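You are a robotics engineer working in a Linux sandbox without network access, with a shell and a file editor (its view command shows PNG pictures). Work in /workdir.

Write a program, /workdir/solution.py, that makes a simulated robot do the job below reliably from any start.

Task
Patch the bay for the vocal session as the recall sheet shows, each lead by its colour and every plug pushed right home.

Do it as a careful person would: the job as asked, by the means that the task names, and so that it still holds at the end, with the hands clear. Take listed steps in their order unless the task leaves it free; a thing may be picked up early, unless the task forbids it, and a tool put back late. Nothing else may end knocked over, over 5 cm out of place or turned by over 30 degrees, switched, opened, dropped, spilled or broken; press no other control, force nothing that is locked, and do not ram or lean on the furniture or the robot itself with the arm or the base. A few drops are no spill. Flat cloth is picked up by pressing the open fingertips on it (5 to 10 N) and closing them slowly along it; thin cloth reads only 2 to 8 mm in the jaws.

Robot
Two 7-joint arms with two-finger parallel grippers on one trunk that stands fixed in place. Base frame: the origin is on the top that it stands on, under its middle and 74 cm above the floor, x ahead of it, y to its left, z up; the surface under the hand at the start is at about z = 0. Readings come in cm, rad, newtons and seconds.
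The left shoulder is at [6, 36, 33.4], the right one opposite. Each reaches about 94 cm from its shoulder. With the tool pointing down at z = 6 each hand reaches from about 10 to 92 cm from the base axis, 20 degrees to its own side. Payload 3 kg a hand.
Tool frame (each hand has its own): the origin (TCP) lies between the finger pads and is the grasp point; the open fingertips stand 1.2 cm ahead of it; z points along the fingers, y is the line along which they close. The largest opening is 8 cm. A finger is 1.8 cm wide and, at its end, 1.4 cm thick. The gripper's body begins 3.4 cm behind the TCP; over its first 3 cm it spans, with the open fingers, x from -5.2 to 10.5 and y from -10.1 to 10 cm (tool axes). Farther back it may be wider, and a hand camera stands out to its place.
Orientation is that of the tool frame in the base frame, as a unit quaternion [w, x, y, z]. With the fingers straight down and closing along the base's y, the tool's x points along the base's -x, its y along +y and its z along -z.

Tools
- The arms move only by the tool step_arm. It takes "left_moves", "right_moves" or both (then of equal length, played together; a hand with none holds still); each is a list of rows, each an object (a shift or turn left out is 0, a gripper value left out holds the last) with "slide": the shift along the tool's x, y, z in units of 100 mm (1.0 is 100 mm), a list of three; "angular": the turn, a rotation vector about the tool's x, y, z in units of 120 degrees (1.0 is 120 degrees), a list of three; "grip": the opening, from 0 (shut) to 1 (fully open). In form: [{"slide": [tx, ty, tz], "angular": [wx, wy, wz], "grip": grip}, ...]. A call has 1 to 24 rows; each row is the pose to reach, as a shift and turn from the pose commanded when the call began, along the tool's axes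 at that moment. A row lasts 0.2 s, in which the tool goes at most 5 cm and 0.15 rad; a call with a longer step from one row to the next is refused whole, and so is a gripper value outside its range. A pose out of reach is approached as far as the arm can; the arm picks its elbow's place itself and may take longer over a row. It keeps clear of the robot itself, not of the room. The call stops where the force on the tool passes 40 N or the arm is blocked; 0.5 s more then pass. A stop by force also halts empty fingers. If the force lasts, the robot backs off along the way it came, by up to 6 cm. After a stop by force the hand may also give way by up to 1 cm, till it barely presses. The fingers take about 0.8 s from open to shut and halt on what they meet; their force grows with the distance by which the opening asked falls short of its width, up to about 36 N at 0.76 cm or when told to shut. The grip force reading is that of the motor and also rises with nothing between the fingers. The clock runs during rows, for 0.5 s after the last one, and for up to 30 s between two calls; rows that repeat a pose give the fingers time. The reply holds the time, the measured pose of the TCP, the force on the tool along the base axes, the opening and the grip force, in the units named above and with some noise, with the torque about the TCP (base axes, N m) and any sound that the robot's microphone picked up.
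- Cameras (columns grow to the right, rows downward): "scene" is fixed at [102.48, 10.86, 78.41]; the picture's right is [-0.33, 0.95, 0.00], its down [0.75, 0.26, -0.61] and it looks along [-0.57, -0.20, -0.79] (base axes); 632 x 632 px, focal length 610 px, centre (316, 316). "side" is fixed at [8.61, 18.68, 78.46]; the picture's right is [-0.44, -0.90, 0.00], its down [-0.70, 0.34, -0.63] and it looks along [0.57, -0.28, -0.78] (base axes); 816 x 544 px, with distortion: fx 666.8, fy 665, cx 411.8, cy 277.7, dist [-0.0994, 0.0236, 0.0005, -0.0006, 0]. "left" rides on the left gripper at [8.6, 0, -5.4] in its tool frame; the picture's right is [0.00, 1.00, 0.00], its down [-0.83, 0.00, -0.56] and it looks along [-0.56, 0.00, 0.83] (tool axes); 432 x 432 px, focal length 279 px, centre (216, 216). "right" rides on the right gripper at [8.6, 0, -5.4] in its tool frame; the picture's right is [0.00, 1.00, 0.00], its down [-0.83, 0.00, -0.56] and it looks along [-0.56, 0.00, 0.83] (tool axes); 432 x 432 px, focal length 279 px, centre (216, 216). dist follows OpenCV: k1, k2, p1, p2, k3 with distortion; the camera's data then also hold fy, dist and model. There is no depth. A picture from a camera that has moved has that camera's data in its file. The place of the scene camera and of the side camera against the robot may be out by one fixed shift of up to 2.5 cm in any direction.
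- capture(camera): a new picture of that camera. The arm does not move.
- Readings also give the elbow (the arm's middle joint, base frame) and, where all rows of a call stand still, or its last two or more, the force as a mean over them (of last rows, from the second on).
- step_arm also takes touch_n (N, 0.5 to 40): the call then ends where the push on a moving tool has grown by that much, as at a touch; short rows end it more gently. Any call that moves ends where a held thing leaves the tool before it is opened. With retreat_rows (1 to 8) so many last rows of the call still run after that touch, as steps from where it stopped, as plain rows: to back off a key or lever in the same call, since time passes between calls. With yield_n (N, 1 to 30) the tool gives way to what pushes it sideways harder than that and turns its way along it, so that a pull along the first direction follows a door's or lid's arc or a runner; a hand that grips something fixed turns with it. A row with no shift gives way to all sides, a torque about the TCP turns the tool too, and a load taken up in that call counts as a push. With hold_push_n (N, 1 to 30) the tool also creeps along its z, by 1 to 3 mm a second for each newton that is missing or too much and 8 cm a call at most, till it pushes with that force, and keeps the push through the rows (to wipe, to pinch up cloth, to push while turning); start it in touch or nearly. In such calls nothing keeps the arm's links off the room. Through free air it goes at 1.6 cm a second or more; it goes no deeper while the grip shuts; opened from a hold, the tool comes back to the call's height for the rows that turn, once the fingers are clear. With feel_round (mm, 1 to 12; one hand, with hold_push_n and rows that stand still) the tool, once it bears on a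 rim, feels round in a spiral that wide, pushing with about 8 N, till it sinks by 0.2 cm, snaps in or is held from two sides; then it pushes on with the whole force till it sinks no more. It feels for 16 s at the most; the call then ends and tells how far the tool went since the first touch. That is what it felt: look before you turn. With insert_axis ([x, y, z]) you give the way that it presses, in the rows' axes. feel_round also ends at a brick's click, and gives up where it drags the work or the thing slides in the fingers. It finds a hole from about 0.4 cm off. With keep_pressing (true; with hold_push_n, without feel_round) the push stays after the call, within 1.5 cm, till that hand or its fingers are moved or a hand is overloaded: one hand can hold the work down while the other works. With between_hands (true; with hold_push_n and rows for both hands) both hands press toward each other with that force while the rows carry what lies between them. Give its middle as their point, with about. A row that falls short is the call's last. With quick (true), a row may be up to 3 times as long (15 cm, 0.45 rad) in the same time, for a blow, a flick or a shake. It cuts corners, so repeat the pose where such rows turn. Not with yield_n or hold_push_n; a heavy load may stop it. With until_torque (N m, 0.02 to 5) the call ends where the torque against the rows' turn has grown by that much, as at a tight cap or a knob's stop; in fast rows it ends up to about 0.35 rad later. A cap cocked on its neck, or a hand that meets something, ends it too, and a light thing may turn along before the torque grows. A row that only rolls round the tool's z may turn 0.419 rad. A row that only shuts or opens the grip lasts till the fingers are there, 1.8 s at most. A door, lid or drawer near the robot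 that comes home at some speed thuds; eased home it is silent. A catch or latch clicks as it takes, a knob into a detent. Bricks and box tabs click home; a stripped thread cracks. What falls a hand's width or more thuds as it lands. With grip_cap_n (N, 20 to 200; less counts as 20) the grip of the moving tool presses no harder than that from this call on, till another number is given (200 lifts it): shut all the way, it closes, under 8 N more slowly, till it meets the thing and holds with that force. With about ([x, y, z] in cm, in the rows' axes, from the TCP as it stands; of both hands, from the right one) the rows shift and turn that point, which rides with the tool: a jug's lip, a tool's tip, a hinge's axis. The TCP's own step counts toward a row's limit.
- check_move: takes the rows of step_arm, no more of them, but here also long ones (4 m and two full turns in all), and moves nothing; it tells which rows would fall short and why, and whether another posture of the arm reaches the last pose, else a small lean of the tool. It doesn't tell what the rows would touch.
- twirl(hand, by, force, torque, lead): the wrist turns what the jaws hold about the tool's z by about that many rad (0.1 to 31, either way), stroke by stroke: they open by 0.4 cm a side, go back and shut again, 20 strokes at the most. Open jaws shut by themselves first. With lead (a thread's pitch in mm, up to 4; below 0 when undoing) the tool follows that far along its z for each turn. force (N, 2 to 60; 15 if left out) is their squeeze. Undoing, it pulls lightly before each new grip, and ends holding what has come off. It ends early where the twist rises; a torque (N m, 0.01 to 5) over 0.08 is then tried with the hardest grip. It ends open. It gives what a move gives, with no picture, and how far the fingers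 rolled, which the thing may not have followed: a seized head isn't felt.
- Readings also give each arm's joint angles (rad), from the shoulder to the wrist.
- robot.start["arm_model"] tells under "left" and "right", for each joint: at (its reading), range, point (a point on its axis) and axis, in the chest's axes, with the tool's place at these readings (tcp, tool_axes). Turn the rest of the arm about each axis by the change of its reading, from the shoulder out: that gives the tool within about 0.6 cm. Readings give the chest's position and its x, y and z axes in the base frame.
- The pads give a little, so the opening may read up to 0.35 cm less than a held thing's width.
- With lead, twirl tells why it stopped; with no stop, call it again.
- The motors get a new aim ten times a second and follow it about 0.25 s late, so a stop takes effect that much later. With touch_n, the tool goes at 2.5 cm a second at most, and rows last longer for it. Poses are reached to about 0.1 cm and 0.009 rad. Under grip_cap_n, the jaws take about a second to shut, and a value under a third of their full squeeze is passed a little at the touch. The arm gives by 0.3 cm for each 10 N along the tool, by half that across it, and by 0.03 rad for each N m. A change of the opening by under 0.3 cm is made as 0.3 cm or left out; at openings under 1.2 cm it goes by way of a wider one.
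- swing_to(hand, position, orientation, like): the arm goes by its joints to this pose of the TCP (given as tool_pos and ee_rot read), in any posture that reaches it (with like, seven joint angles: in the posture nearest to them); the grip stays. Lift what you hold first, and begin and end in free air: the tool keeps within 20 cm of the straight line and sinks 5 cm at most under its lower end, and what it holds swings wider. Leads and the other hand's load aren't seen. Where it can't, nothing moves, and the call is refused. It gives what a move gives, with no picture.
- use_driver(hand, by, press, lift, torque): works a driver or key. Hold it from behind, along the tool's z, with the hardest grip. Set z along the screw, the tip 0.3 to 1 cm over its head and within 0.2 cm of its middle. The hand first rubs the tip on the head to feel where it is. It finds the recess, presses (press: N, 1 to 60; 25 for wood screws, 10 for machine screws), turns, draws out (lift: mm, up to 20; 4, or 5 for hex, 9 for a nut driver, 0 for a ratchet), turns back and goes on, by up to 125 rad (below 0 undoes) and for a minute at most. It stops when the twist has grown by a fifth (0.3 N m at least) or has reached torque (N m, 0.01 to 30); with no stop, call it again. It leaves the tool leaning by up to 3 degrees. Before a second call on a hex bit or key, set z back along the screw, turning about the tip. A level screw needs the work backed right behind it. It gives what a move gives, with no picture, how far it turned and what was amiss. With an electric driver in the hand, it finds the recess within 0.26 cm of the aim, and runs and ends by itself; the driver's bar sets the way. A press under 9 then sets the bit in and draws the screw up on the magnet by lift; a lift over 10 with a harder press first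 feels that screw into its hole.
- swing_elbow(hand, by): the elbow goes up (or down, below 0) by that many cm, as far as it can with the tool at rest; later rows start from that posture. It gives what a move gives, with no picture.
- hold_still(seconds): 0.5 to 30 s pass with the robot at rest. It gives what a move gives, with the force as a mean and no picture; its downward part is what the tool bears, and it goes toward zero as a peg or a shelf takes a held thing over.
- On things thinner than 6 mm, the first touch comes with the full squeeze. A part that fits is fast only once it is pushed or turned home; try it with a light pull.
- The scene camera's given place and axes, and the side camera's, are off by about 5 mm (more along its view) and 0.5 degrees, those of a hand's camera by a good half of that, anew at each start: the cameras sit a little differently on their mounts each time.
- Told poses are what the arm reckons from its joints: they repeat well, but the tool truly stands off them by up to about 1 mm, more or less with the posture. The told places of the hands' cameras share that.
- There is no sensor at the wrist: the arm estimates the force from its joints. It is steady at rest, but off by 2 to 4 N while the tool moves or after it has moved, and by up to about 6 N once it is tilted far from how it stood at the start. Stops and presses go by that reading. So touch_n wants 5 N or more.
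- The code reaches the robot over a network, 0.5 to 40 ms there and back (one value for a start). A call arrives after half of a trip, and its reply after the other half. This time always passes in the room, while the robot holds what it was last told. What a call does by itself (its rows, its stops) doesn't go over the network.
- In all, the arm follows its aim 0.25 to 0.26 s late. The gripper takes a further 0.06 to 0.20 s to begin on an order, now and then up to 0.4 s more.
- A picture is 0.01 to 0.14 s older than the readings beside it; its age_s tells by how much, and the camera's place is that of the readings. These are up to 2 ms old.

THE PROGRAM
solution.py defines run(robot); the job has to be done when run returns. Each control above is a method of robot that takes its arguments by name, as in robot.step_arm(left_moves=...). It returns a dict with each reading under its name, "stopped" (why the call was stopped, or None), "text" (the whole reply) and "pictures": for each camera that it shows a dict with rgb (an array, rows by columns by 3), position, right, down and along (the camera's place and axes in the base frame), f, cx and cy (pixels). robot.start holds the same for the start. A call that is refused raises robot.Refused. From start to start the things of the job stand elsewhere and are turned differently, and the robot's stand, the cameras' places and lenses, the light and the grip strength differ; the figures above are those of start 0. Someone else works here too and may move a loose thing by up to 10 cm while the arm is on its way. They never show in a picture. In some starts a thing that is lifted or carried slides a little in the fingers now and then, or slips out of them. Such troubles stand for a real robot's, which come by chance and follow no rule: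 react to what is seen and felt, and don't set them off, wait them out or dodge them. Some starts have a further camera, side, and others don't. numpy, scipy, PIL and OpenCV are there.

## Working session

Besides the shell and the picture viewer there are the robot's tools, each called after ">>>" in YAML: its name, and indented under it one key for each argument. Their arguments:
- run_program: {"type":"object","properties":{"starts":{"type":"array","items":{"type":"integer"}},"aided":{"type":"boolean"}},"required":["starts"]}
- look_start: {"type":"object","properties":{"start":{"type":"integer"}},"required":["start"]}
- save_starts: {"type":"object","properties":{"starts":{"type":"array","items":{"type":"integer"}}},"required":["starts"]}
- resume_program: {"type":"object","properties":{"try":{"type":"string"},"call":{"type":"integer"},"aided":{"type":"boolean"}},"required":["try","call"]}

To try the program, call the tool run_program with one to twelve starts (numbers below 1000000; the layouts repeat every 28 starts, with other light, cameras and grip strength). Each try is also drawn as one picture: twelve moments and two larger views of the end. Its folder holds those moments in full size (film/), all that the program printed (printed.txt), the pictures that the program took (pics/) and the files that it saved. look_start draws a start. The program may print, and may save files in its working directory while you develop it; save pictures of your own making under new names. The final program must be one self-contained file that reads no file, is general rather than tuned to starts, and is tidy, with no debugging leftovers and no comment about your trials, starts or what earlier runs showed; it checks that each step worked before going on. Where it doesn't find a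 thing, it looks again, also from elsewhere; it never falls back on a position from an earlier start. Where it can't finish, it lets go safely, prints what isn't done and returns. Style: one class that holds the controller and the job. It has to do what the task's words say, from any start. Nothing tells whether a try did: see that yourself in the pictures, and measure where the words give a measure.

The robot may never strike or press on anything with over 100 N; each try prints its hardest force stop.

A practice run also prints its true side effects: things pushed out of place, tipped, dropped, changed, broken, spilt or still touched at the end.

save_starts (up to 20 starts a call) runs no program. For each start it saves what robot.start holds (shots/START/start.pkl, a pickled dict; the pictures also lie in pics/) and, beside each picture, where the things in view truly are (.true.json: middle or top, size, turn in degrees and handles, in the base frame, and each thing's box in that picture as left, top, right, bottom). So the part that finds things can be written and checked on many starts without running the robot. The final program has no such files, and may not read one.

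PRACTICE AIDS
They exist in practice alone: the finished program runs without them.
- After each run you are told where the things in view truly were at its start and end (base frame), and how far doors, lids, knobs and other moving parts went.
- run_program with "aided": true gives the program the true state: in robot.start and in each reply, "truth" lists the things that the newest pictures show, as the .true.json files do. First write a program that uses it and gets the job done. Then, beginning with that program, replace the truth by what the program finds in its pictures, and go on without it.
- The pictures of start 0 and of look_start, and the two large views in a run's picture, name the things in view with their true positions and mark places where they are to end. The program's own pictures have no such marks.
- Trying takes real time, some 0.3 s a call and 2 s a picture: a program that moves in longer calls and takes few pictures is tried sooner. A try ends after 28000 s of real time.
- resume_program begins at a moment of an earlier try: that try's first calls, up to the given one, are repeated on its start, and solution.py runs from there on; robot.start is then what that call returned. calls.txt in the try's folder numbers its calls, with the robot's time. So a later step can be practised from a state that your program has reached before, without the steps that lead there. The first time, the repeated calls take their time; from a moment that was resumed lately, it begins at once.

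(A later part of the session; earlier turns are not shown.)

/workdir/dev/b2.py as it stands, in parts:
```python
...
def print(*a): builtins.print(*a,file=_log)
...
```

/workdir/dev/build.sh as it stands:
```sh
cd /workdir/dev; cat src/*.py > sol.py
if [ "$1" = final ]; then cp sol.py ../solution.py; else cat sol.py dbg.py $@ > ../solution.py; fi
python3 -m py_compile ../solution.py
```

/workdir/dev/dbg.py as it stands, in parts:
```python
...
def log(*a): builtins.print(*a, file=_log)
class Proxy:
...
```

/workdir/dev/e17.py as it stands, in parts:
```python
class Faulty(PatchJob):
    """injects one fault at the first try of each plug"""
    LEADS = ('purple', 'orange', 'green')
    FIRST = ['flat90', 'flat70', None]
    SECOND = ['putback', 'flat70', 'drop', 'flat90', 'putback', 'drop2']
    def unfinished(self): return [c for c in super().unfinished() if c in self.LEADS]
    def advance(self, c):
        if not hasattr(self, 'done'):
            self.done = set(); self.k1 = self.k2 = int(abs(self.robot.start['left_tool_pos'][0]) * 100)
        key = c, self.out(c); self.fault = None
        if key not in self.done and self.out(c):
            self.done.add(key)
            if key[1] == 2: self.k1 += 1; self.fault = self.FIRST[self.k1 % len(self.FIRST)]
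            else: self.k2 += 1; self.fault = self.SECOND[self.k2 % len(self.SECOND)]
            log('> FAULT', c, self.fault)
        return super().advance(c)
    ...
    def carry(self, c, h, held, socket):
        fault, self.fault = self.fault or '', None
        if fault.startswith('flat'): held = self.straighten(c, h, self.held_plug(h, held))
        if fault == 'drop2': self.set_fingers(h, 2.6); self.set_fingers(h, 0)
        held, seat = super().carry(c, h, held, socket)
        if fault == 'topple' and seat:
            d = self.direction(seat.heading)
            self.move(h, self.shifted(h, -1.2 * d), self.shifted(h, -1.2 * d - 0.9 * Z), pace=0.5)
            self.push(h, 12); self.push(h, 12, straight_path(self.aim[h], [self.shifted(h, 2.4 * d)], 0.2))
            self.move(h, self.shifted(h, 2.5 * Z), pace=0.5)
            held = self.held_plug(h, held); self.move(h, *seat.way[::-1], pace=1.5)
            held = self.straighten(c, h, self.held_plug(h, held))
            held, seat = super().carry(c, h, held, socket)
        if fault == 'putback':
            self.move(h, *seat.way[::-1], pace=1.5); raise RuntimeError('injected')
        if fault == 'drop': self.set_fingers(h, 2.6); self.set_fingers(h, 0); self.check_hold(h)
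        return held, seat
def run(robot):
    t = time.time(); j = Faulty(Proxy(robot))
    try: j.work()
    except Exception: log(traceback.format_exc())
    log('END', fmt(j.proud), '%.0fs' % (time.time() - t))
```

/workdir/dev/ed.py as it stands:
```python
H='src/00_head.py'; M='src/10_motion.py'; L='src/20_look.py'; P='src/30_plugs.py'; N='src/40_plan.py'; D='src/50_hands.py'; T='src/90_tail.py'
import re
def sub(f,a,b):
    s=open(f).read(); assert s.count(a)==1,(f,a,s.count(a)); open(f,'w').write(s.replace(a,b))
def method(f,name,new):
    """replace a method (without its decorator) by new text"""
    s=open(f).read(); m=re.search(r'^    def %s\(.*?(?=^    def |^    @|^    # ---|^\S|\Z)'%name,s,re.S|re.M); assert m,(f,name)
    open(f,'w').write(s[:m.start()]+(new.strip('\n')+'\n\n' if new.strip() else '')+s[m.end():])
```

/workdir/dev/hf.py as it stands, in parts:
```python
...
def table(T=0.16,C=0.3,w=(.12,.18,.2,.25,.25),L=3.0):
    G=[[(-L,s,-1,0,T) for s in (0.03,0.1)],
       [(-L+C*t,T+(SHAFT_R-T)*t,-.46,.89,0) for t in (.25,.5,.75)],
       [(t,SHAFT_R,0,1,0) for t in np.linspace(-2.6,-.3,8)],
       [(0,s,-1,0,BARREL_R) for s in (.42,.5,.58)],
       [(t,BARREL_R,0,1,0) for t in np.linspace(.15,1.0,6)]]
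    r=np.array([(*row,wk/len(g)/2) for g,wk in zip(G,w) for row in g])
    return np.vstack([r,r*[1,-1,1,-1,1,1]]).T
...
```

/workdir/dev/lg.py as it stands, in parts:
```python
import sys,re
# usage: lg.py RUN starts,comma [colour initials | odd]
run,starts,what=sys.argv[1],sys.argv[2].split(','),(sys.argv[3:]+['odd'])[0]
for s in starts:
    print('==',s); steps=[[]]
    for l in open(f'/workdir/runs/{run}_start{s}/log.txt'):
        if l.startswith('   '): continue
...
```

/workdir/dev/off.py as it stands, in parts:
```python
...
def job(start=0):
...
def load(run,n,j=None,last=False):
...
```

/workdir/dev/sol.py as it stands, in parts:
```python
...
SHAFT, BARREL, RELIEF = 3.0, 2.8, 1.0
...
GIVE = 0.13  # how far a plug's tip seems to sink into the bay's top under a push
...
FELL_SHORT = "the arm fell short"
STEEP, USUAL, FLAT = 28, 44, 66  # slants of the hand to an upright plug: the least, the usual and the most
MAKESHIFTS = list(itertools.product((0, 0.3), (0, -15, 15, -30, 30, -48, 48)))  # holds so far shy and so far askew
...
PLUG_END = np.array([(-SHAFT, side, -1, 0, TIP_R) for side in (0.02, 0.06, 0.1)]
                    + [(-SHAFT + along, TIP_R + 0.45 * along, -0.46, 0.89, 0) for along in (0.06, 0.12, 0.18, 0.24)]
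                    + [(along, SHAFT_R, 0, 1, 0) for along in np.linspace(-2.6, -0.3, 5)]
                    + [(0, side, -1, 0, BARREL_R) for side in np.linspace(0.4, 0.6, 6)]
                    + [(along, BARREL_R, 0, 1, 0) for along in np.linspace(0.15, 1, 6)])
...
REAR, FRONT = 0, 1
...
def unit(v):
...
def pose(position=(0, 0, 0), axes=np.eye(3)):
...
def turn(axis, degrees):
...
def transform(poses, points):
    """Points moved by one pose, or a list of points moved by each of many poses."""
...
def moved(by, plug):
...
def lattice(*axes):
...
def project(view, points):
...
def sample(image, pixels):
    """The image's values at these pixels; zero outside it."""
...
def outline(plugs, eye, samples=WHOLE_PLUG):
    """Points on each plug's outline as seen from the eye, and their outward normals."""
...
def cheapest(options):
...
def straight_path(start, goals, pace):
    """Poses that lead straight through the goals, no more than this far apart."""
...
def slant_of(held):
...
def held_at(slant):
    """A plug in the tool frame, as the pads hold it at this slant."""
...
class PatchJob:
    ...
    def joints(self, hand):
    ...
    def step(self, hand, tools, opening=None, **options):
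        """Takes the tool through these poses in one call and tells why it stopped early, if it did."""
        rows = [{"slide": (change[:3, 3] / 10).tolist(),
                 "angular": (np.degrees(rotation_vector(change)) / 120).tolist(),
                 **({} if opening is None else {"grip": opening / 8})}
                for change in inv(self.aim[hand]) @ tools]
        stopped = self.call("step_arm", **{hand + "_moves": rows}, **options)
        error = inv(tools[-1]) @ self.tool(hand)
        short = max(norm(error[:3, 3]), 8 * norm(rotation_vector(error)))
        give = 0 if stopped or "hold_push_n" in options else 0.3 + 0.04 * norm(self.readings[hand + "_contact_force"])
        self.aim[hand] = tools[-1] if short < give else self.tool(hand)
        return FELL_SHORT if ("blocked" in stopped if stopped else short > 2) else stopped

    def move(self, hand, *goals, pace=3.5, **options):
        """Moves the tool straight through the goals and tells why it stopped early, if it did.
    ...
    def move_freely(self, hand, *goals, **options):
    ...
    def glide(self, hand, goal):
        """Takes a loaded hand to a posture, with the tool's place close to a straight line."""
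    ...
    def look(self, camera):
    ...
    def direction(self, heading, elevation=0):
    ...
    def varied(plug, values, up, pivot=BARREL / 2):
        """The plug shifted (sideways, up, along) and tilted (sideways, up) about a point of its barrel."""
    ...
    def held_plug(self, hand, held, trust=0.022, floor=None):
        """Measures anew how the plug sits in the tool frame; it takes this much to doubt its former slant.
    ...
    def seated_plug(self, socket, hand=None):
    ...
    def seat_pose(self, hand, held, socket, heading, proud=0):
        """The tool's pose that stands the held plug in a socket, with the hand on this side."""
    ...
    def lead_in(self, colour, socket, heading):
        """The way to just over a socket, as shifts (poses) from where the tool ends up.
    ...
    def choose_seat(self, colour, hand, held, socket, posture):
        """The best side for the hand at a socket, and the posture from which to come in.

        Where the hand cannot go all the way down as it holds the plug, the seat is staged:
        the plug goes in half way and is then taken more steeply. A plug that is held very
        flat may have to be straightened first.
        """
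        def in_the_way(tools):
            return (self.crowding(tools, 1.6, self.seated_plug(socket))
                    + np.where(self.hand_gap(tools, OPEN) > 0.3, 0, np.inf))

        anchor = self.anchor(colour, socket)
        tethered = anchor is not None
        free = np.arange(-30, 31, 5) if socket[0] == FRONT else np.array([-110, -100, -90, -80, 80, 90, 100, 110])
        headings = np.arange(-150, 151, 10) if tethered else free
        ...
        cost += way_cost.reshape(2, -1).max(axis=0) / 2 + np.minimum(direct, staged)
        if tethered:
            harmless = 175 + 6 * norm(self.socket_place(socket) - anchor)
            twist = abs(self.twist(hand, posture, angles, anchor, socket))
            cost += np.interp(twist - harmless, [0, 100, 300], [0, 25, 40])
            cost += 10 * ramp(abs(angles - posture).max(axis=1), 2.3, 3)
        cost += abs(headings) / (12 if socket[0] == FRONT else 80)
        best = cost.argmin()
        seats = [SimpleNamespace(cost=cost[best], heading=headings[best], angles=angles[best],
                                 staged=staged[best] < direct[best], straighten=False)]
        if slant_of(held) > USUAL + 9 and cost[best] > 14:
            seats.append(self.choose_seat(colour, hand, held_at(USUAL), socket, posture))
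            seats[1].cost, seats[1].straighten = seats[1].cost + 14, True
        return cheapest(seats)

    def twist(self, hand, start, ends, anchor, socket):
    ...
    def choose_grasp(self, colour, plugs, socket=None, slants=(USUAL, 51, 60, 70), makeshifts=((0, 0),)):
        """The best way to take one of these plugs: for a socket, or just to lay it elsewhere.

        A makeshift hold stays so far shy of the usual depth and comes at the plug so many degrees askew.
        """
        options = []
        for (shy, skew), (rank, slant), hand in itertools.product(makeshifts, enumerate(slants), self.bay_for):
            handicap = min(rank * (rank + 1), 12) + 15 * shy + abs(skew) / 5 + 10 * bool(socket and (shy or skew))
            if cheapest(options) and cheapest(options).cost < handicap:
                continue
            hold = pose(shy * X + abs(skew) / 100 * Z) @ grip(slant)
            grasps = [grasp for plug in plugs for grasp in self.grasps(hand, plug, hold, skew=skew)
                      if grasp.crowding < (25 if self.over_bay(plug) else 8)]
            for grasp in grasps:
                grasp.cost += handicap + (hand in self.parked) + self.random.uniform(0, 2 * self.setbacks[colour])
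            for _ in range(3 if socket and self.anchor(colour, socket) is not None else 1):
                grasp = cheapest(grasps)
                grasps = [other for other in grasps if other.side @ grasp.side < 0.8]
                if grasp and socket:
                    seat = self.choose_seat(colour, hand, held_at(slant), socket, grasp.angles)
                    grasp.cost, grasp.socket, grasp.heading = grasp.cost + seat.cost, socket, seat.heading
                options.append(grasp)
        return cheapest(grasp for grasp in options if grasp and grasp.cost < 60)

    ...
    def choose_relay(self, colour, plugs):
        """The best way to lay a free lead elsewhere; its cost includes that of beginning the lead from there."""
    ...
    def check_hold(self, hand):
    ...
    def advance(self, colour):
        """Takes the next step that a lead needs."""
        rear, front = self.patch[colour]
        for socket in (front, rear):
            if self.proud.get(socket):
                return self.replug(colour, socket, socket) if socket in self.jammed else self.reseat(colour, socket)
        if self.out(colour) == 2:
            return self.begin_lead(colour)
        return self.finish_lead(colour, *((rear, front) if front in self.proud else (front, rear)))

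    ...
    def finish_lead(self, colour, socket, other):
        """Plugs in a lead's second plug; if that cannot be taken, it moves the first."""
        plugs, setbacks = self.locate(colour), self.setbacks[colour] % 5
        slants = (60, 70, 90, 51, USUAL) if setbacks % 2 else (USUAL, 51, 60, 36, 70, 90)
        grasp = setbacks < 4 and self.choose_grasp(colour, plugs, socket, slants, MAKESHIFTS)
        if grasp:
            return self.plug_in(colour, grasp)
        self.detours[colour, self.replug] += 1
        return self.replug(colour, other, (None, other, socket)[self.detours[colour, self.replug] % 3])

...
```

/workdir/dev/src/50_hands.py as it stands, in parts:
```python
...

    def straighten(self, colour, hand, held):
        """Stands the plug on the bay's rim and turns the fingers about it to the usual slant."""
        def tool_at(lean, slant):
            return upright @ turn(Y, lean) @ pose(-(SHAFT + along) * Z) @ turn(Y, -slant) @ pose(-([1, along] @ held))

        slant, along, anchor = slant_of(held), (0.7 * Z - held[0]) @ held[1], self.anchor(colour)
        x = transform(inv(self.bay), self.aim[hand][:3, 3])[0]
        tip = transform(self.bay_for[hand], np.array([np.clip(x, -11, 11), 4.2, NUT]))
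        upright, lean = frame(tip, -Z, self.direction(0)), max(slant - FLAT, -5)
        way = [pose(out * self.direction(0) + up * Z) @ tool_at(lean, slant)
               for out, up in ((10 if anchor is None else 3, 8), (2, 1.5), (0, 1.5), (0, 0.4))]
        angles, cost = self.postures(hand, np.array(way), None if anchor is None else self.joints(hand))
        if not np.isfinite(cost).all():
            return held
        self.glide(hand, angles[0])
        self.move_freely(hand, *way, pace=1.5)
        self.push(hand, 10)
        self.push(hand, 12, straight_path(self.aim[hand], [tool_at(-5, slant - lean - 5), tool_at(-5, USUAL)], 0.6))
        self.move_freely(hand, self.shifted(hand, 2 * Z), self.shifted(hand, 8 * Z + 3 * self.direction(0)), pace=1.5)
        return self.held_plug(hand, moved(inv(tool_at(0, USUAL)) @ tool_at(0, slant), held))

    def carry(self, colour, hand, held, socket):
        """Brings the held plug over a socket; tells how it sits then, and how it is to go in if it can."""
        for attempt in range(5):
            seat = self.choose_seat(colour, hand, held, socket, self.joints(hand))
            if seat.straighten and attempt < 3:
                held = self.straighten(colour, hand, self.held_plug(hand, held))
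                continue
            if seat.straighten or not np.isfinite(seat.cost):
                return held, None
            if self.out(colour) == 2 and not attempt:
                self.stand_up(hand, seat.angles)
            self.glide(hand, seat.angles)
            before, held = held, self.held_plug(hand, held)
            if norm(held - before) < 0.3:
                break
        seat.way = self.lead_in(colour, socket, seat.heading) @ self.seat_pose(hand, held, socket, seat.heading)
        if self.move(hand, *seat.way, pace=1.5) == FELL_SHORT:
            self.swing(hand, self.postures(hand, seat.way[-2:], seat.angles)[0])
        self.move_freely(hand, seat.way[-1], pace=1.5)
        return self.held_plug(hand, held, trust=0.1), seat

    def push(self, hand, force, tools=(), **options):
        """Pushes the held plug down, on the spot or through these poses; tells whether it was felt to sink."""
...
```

```bash
cd /workdir/dev; cat > e.py <<'EOF'
from ed import *
sub(N,'''        the plug goes in half way and is then taken more steeply. A plug that is held very
        flat may have to be straightened first.
''','''        the plug goes in half way and is then taken more steeply.
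''')
sub(N,'''        seats = [SimpleNamespace(cost=cost[best], heading=headings[best], angles=angles[best],
                                 staged=staged[best] < direct[best], straighten=False)]
        if slant_of(held) > USUAL + 9 and cost[best] > 14:
            seats.append(self.choose_seat(colour, hand, held_at(USUAL), socket, posture))
            seats[1].cost, seats[1].straighten = seats[1].cost + 14, True
        return cheapest(seats)
''','''        return SimpleNamespace(cost=cost[best], heading=headings[best], angles=angles[best],
                               staged=staged[best] < direct[best], straighten=False)

    def plan_seat(self, colour, hand, held, socket, posture):
        """The best seat for a plug as it is held or, if it is held too flat, once it is straightened."""
        seat = self.choose_seat(colour, hand, held, socket, posture)
        if slant_of(held) < USUAL + 8 or seat.cost < 14:
            return seat
        straight = self.choose_seat(colour, hand, held_at(USUAL), socket, posture)
        straight.cost, straight.straighten = straight.cost + 14, True
        return cheapest([seat, straight])
''')
sub(N,"seat = self.choose_seat(colour, hand, held_at(slant), socket, grasp.angles)","seat = self.plan_seat(colour, hand, held_at(slant), socket, grasp.angles)")
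method(D,'straighten','''
    def straighten(self, colour, hand, held, target):
        """Turns the fingers about the plug to the usual slant; its tip slides till a free socket catches it."""
        def over_tip(lean, slant):
            return turn(Y, lean) @ pose(-(SHAFT + along) * Z) @ turn(Y, -slant) @ pose(-([1, along] @ held))

        socket = min({(FRONT, column) for column in range(8)} - set(self.proud),
                     key=lambda socket: abs(socket[1] - target[1]))
        slant, along = slant_of(held), (0.7 * Z - held[0]) @ held[1]
        flat, usual = (moved(inv(tool), [-SHAFT * Z, -Z])
                       for tool in (over_tip(max(slant - FLAT, 0), slant), over_tip(0, USUAL)))
        seat = self.choose_seat(colour, hand, flat, socket, self.joints(hand))
        if not np.isfinite(seat.cost):
            return held
        start = pose(-0.4 * self.direction(seat.heading)) @ self.seat_pose(hand, flat, socket, seat.heading)
        end, way = self.seat_pose(hand, usual, socket, seat.heading), self.lead_in(colour, socket, seat.heading)
        self.glide(hand, seat.angles)
        self.move_freely(hand, *way[:-1] @ start, pace=1.5)
        self.move(hand, way[-1] @ start, pose((SHAFT + 0.2) * Z) @ start, pace=1, touch_n=18)
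        self.push(hand, 10)
        self.push(hand, 12, straight_path(self.aim[hand], [pose((SHAFT - 0.3) * Z) @ end], 0.3))
        self.move_freely(hand, *way[::-1] @ end, pace=1.5)
        return self.held_plug(hand, usual)
''')
sub(D,'''            seat = self.choose_seat(colour, hand, held, socket, self.joints(hand))
            if seat.straighten and attempt < 3:
                held = self.straighten(colour, hand, self.held_plug(hand, held))
''','''            seat = self.plan_seat(colour, hand, held, socket, self.joints(hand))
            if seat.straighten and attempt < 3:
                held = self.straighten(colour, hand, self.held_plug(hand, held), socket)
''')
sub(H,"STEEP, USUAL, FLAT = 28, 44, 66","STEEP, USUAL, FLAT = 28, 44, 62")
sub(M,'{"grip": opening / 8}','{"grip": min(opening / 8, 1)}')
method(T,'replug','''
    def replug(self, colour, socket, targets):
        """Draws a plug out and high up, so that its lead falls differently, and takes it to the first
        of the targets that it can: a socket, or None for the table."""
        self.jammed.discard(socket)
        for target in targets:
            plug, proud = self.seated_plug(socket), self.proud.pop(socket)
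            grasp = self.choose_grasp(colour, [plug], target) if target else self.choose_relay(colour, [plug])
            self.proud[socket] = proud
            if grasp:
                return (self.plug_in if target else self.relay)(colour, grasp)
        raise RuntimeError("no hand can draw its plug out")
''')
sub(T,"self.replug(colour, socket, socket) if","self.replug(colour, socket, [socket]) if")
sub(T,"return self.replug(colour, other, (None, other, socket)[self.detours[colour, self.replug] % 3])",
      "return self.replug(colour, other, (None, socket, other, None)[self.detours[colour, self.replug] % 3:])")
EOF
python3 e.py; sed -n '/def carry/,/def push/p' src/50_hands.py; python3 lg.py 030 18 o | grep -v look_at | cut -c1-150 | head -30
```

```text
    def carry(self, colour, hand, held, socket):
        """Brings the held plug over a socket; tells how it sits then, and how it is to go in if it can."""
        for attempt in range(5):
            seat = self.plan_seat(colour, hand, held, socket, self.joints(hand))
            if seat.straighten and attempt < 3:
                held = self.straighten(colour, hand, self.held_plug(hand, held), socket)
                continue
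            if seat.straighten or not np.isfinite(seat.cost):
                return held, None
            if self.out(colour) == 2 and not attempt:
                self.stand_up(hand, seat.angles)
            self.glide(hand, seat.angles)
            before, held = held, self.held_plug(hand, held)
            if norm(held - before) < 0.3:
                break
        seat.way = self.lead_in(colour, socket, seat.heading) @ self.seat_pose(hand, held, socket, seat.heading)
        if self.move(hand, *seat.way, pace=1.5) == FELL_SHORT:
            self.swing(hand, self.postures(hand, seat.way[-2:], seat.angles)[0])
        self.move_freely(hand, seat.way[-1], pace=1.5)
        return self.held_plug(hand, held, trust=0.1), seat

    def push(self, hand, force, tools=(), **options):
== 18
> advance orange #321 v65
< find ([[48.9,-8.68,0.69],[-0.13,0.99,-0.0]],[[44.9,-9.19,0.69],[-0.13,0.99,0.0]]) TRUE 48.8,-8.3,0.7/90 44.8,-8.8,0.7/90
< reach G(l s90 c1/0 at[48.9,-8.7,0.7]) (1, 6)
< held v68 p90(1.46,0.00,0.57) -> p97(1.70,0.00,0.31) TRUE 49.3,-8.0,12.1/90 43.8,-10,0.7/82
> straighten orange #339 v69
 * #345 st l (48.7,-18.8,9.36) F9 w1.26
< held v69 p44(1.18,0.00,1.78) -> p63(1.43,0.01,0.85) TRUE 48.7,-12.2,13.9/42 52.0,-13.3,2.8/38
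< straighten [[1.43,0.01,0.85],[-0.89,0,-0.45]]
< held v70 p63(1.43,0.01,0.85) -> p64(1.46,0.01,0.80) TRUE 44.3,-6.7,16.6/28 46.0,-14.4,3.3/13
< held v71 p64(1.46,0.01,0.80) -> p64(1.44,-0.00,0.80) TRUE 44.3,-18.8,9.6/27 46.5,-13.2,4.0/56
< carry S(h-15 c5 staged)
 * #360 st l (44.3,-18.9,9.32) F10 w1.26
< enter False
< held v72 p64(1.44,-0.00,0.80) -> p74(1.68,-0.01,0.45) TRUE 44.3,-18.8,10.3/27 46.5,-13.2,3.9/54
 * #366 st l (44.2,-18.9,9.50) F11 w1.26
< enter False
< held v73 p74(1.68,-0.01,0.45) -> p62(1.36,0.00,0.86) TRUE 44.2,-19.0,10.4/18 46.4,-13.4,3.6/49
 * #372 st l (44.2,-18.8,9.15) F12 w1.26
 * #373 st l (44.4,-18.8,8.64) F7 w1.26  (0.22,-0.05,-0.54)
< enter False
< held v74 p62(1.36,0.00,0.86) -> p86(1.62,0.01,-0.03) TRUE 44.4,-18.5,10.6/42 47.2,-17.2,5.9/72
< held v75 p86(1.62,0.01,-0.03) -> p88(1.50,0.01,0.02) TRUE 44.5,-6.5,16.5/39 46.6,-11.9,3.1/26
> straighten orange #383 v76
 * #387 st l (44.3,-18.6,8.75) F9 w1.26
 * #388 st l (44.2,-16.2,6.64) F11 w1.26
< held v76 p44(1.05,0.01,1.04) -> p56(1.25,0.03,0.52) TRUE 44.3,-12.7,13.8/55 47.3,-13.1,2.6/43
< straighten [[1.25,0.03,0.52],[-0.83,0,-0.56]]
< held v77 p56(1.25,0.03,0.52) -> p58(1.36,-0.01,0.46) TRUE 44.3,-6.7,16.5/48 47.7,-11.9,3.0/29
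< held v78 p58(1.36,-0.01,0.46) -> p57(1.31,0.01,0.45) TRUE 44.3,-18.8,9.7/47 47.1,-12.0,2.3/49
```

```bash
cd /workdir/dev; cat hs.py; cat > e.py <<'EOF'
from ed import *
method(P,'held_plug','''
    def held_plug(self, hand, *guesses, trust=0.022, floor=None):
        """Measures how the plug sits in the tool frame; it takes this much trust to doubt a guess's slant.

        The plug's outline has an edge on it and none just inside it, unlike the clutter behind.
        A floor (a point and a normal in the tool frame) is one on which its tip was felt to stand.
        """
        def score(values):
            plugs = self.varied(expected, values, side, 2.4)
            points, normals = outline(plugs, view.camera[:3, 3], PLUG_END)
            shades = np.array([sample(view.shades, project(view, points + way * normals))
                               for way in (0.04, -0.04, -0.14, -0.22)])
            on, inside = np.log1p(norm(shades[::2] - shades[1::2], axis=3) / 0.15).mean(axis=2)
            doubt = np.log1p((values / [0.08, 0.1, 0.3, 0.02, 0.06]) ** 2) @ [0.03, 0.05 + trust, 0.03, 0.03, trust]
            if floor is not None:
                point, normal = moved(view.tool, floor)
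                doubt += 0.08 * np.log1p(((([1, GIVE - SHAFT] @ plugs - point) @ normal) / 0.1) ** 2)
            return on - inside - doubt

        view, found = self.look(hand), {}
        self.check_hold(hand)
        side = view.tool[:3, :3] @ (X - Z)
        grid = lattice([0], np.arange(-0.3, 0.31, 0.15), np.arange(-1.2, 1.2, 0.04), [0], np.arange(-0.6, 0.62, 0.04))
        for expected in (moved(view.tool, guess) for guess in guesses):
            values, fit = self.climb(score, grid[score(grid).argmax()], [0.04, 0.08, 0.04, 0.012, 0.04])
            found[fit] = self.varied(expected, values[None], side, 2.4)[0]
        return moved(inv(view.tool), found[max(found)])
''')
EOF
python3 e.py; sh build.sh; cat > h2.py <<'EOF'
from off import *
import re
for run in sorted(glob.glob('../runs/030_*')):
    L=open(run+'/log.txt').read().split('\n'); last=None; pend=False
    for l in L:
        if l.startswith('> straighten'): pend=True
        if l.startswith('< straighten') or l.startswith('! '): pend=False
        m=re.match(r'< held v(\d+) p(\d+)\((.*?)\) -> p(-?\d+)\((.*?)\)(.*)',l)
        if not m: continue
        mk=lambda p,s: np.array([eval(s),[-np.sin(np.radians(int(p))),0,-np.cos(np.radians(int(p)))]])
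        if pend:
            j,v=load(run[8:],int(m[1])); j.look=lambda h:v; j.check_hold=lambda h:0
            fits=[]; cl=j.climb
            def climb(*a,**k):
                r=cl(*a,**k); fits.append(r[1]); return r
            j.climb=climb
            u=mk(m[2],m[3]); mid=(u+last)/2; mid[1]=unit(mid[1]); rs=[j.held_plug(v.name,g) for g in (u,mid,last)]
            tilt=lambda r: np.degrees(np.arccos(moved(v.tool,r)[1,2]))
            t=min((t for t in v.truth if 'plug' in t['name']),key=lambda t:norm(t['centre']-v.tool[:3,3]))
            print(run[-7:],m[1],'was %.0f'%slant_of(last),' | '.join('p%.0f t%.0f f%.2f'%(slant_of(r),tilt(r),f) for r,f in zip(rs,fits)),'true t',t['tilt'],'hand %.0f'%np.degrees(np.arccos(-v.tool[2,2])))
        last=mk(m[4],m[5])
EOF
python3 h2.py
```

```text
# dataset of held views with truth
from off import *
import re
pitch=lambda h:np.degrees(np.arctan2(-h[1,0],-h[1,2]))
def H(p,s):
    a=np.radians(float(p)); return np.array([eval(s),[-np.sin(a),0,-np.cos(a)]])
if __name__=='__main__':
  data=[]
  for d in sorted(glob.glob('/workdir/runs/02[2-9]_start*')+glob.glob('/workdir/runs/03*_start*')):
    run=d.split('/')[-1]
    try: L=open(d+'/log.txt').readlines()
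    except: continue
    col=None; k=0
    for i,l in enumerate(L[:-1]):
        if l.startswith('> advance'): col=l.split()[2]; k=0
        m=re.match(r'< held v(\d+) p(\d+)\((.*?)\) -> p(\d+)\((.*?)\)',l)
        if not m or col is None: continue
        k+=1
        n=int(m[1]); dd=pickle.load(open(f'{d}/v{n:03d}.pkl','rb'))
        ts=[t for t in dd['truth'] or [] if t['name']==col+' jack plug']
        t=min(ts,key=lambda t:norm(np.array(t['centre'])-dd['tool'][:3,3])) if ts else None
        data.append(dict(run=run,n=n,k=k,col=col,before=H(m[2],m[3]),after=H(m[4],m[5]),t=t,tool=dd['tool'],second=L[i+1].startswith('< carry')))
  pickle.dump(data,open('/workdir/tmp/held.pkl','wb')); print(len(data)); print(data[0]['t'])
  first=[x for x in data if x['k']==1 and x['t']]
  print(len(first),np.bincount([int(x['t']['tilt']) for x in first]))
  sec=[x for x in data if x['second'] and x['t']]
  print(len(sec),np.bincount([int(x['t']['tilt']) for x in sec]))
  for x in data:
    if x['t'] and x['t']['tilt']>=7 and (x['k']==1 or x['second']):
        c=transform(inv(x['tool']),np.array(x['t']['centre']))
        print(x['run'][1:3],x['run'][9:],x['n'],x['k'],x['col'][0],'%.0f->%.0f'%(pitch(x['before']),pitch(x['after'])),'tilt',int(x['t']['tilt']),'c',c[[0,2]],'est',(x['after'][0]+.3*x['after'][1])[[0,2]])
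_start0 17 was 67 p46 t2 f1.53 | p50 t2 f1.52 | p52 t4 f1.49 true t 0 hand 48
_start0 57 was 81 p68 t18 f1.09 | p85 t36 f1.25 | p84 t34 f1.35 true t 41 hand 49
_start0 60 was 88 p73 t24 f1.06 | p88 t39 f1.20 | p87 t38 f1.35 true t 41 hand 49
_start0 62 was 73 p61 t12 f0.94 | p61 t12 f0.99 | p75 t26 f1.06 true t 41 hand 49
_start1 32 was 68 p59 t11 f1.40 | p61 t12 f1.53 | p67 t18 f1.56 true t 21 hand 49
_start1 37 was 84 p46 t3 f1.17 | p84 t35 f1.20 | p83 t34 f1.42 true t 32 hand 49
_start1 90 was 93 p39 t9 f1.12 | p85 t36 f1.29 | p83 t34 f1.24 true t 36 hand 49
_start1 92 was 63 p35 t14 f1.16 | p36 t13 f1.11 | p62 t14 f1.15 true t 36 hand 49
start11 18 was 96 p27 t22 f0.89 | p90 t40 f1.10 | p88 t38 f1.22 true t 43 hand 50
start11 24 was 89 p31 t20 f0.84 | p35 t16 f0.63 | p115 t65 f0.76 true t 90 hand 51
start11 46 was 58 p53 t5 f1.49 | p53 t4 f1.53 | p56 t7 f1.53 true t 4 hand 49
start11 53 was 61 p53 t4 f1.25 | p56 t7 f1.27 | p62 t14 f1.32 true t 15 hand 49
start11 96 was 62 p55 t6 f1.30 | p55 t7 f1.33 | p60 t12 f1.34 true t 6 hand 49
start11 139 was 88 p28 t21 f1.02 | p61 t12 f0.94 | p88 t39 f1.06 true t 43 hand 49
start11 159 was 84 p11 t39 f1.05 | p32 t18 f0.96 | p85 t35 f0.95 true t 102 hand 50
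start13 33 was 97 p27 t22 f0.86 | p89 t40 f1.05 | p96 t48 f1.10 true t 43 hand 49
start13 41 was 72 p25 t25 f0.70 | p26 t23 f0.64 | p87 t38 f0.84 true t 52 hand 50
start13 104 was 66 p52 t3 f1.24 | p55 t6 f1.29 | p59 t10 f1.25 true t 5 hand 49
start16 33 was 21 p39 t9 f1.60 | p38 t10 f1.59 | p38 t11 f1.54 true t 10 hand 49
start16 40 was 63 p52 t3 f1.23 | p55 t6 f1.28 | p61 t13 f1.26 true t 18 hand 49
start18 69 was 97 p63 t14 f0.89 | p87 t38 f1.21 | p89 t39 f1.18 true t 42 hand 49
start18 76 was 88 p56 t7 f1.10 | p62 t13 f0.96 | p84 t35 f1.13 true t 55 hand 49
start18 227 was 98 p39 t10 f0.64 | p91 t42 f0.91 | p88 t39 f0.96 true t 46 hand 49
start18 239 was 93 p53 t3 f0.74 | p86 t37 f0.80 | p97 t48 f1.00 true t 40 hand 49
start18 241 was 57 p34 t15 f0.97 | p35 t14 f0.94 | p57 t8 f0.71 true t 41 hand 49
```

```bash
cd /workdir/dev; cat > e.py <<'EOF'
from ed import *
sub(D,"return self.held_plug(hand, usual)","return self.held_plug(hand, usual, held)")
sub('e17.py',"LEADS = ('purple', 'orange', 'green')","LEADS = ('purple', 'orange')")
sub('e17.py',"FIRST = ['flat90', 'flat70', None]","FIRST = ['flat90', 'flat70']")
sub('e17.py',"SECOND = ['putback', 'flat70', 'drop', 'flat90', 'putback', 'drop2']","SECOND = ['flat70', 'drop']")
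s=open('e17.py').read().replace("self.straighten(c, h, self.held_plug(h, held))","self.straighten(c, h, self.held_plug(h, held), socket)")
import pickle
sig=[tuple(pickle.load(open(f'/workdir/shots/{k}/start.pkl','rb'))['left_tool_pos']) for k in (0,1,16)]
s=s.replace("j = Faulty(Proxy(robot))","j = (Faulty if min(norm(np.array(robot.start['left_tool_pos']) - p) for p in %s) < 0.1 else PatchJob)(Proxy(robot))"%sig)
open('e17.py','w').write(s); print(sig)
print([tuple(pickle.load(open(f'/workdir/shots/{k}/start.pkl','rb'))['left_tool_pos']) for k in (26,4,23,13,8,17,3,7,21)])
EOF
python3 e.py; sh build.sh e17.py; cat > p6.py <<'EOF'
from off import *
j=job(); vars(j).update(pickle.load(open('/workdir/runs/030_start0/s339.pkl','rb')))
j.readings['right_joint angles']=[0.3, 0.5, 0.4, 1.9, -0.4, 1.2, -1.9]
def mv(h,*g,**k):
    for t in g: print('  move',t[:3,3],'hand slant %.0f'%np.degrees(np.arccos(-t[2,2])),'tip',transform(t,held[0]-3*held[1]))
    j.aim[h]=g[-1]
j.move=mv; j.glide=lambda h,a:print('glide',a); j.held_plug=lambda h,*g:g[0]
j.push=lambda h,f,tools=():print('push',f,len(tools),len(tools) and tools[-1][:3,3])
for s in (90,60):
    held=held_at(s); r=j.straighten('green','right',held,(1,3)); print(r,slant_of(r))
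EOF
python3 p6.py; df -h /workdir | tail -1
```

```text
[(66.03, 16.36, 31.59), (53.82, 5.54, 34.15), (62.24, 14.54, 32.93)]
[(54.4, 12.93, 26.68), (55.49, 7.36, 36.18), (61.64, 16.79, 29.69), (56.44, 10.92, 32.42), (53.69, 12.91, 31.0), (67.97, 15.03, 35.4), (55.27, 4.1, 33.93), (58.83, 18.33, 32.61), (65.13, 15.41, 33.69)]
[[ 1.5   0.    0.51]
 [-1.    0.   -0.  ]] 89.99999999999999
glide [ 0.16  0.93  0.89  1.51 -1.11  2.09 -3.49]
  move [53.62 -6.51 18.21] hand slant 60 tip [53.62 -7.31 13.19]
  move [53.62 -8.51 11.31] hand slant 60 tip [53.62 -9.31  6.29]
  move [ 53.6  -18.51  11.31] hand slant 60 tip [ 53.6  -19.31   6.29]
  move [ 53.6  -18.51  10.41] hand slant 60 tip [ 53.6  -19.31   5.39]
push 10 0 0
push 12 12 [ 53.6  -18.24  10.11]
  move [ 53.6  -18.24  11.51] hand slant 44 tip [ 53.6  -17.62   6.47]
  move [53.62 -8.24 11.51] hand slant 44 tip [53.62 -7.62  6.47]
  move [53.62 -6.24 18.41] hand slant 44 tip [53.62 -5.62 13.37]
[[ 1.06  0.    2.07]
 [-0.69  0.   -0.72]] 43.99999999999999
/dev/vda        252G  8.9G   73G  11% /
```

```bash
cd /workdir/dev; cat > e.py <<'EOF'
from ed import *
sub(D,"seat = self.choose_seat(colour, hand, flat, socket, self.joints(hand))","seat = self.choose_seat(colour, hand, moved(pose(-SHAFT / 2 * flat[1]), flat), socket, self.joints(hand))")
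EOF
python3 e.py; sh build.sh e17.py; python3 p6.py | head -13
```

```text
glide [ 0.1   0.89  0.91  1.58 -1.13  2.1  -3.49]
  move [53.62 -8.97 17.4 ] hand slant 62 tip [53.62 -7.31 13.19]
  move [ 53.61 -10.97  10.5 ] hand slant 62 tip [53.62 -9.31  6.29]
  move [ 53.6  -20.97  10.5 ] hand slant 62 tip [ 53.6  -19.31   6.29]
  move [ 53.6  -20.97   9.6 ] hand slant 62 tip [ 53.6  -19.31   5.39]
push 10 0 0
push 12 13 [ 53.6  -18.56   9.75]
  move [ 53.6  -18.56  11.15] hand slant 44 tip [ 53.61 -15.67   7.66]
  move [53.62 -8.56 11.15] hand slant 44 tip [53.62 -5.67  7.66]
  move [53.62 -6.56 18.05] hand slant 44 tip [53.63 -3.67 14.56]
[[ 1.04  0.    1.59]
 [-0.69  0.   -0.72]] 43.99999999999999
glide [ 0.15  0.91  0.92  1.5  -1.12  2.11 -3.5 ]
```

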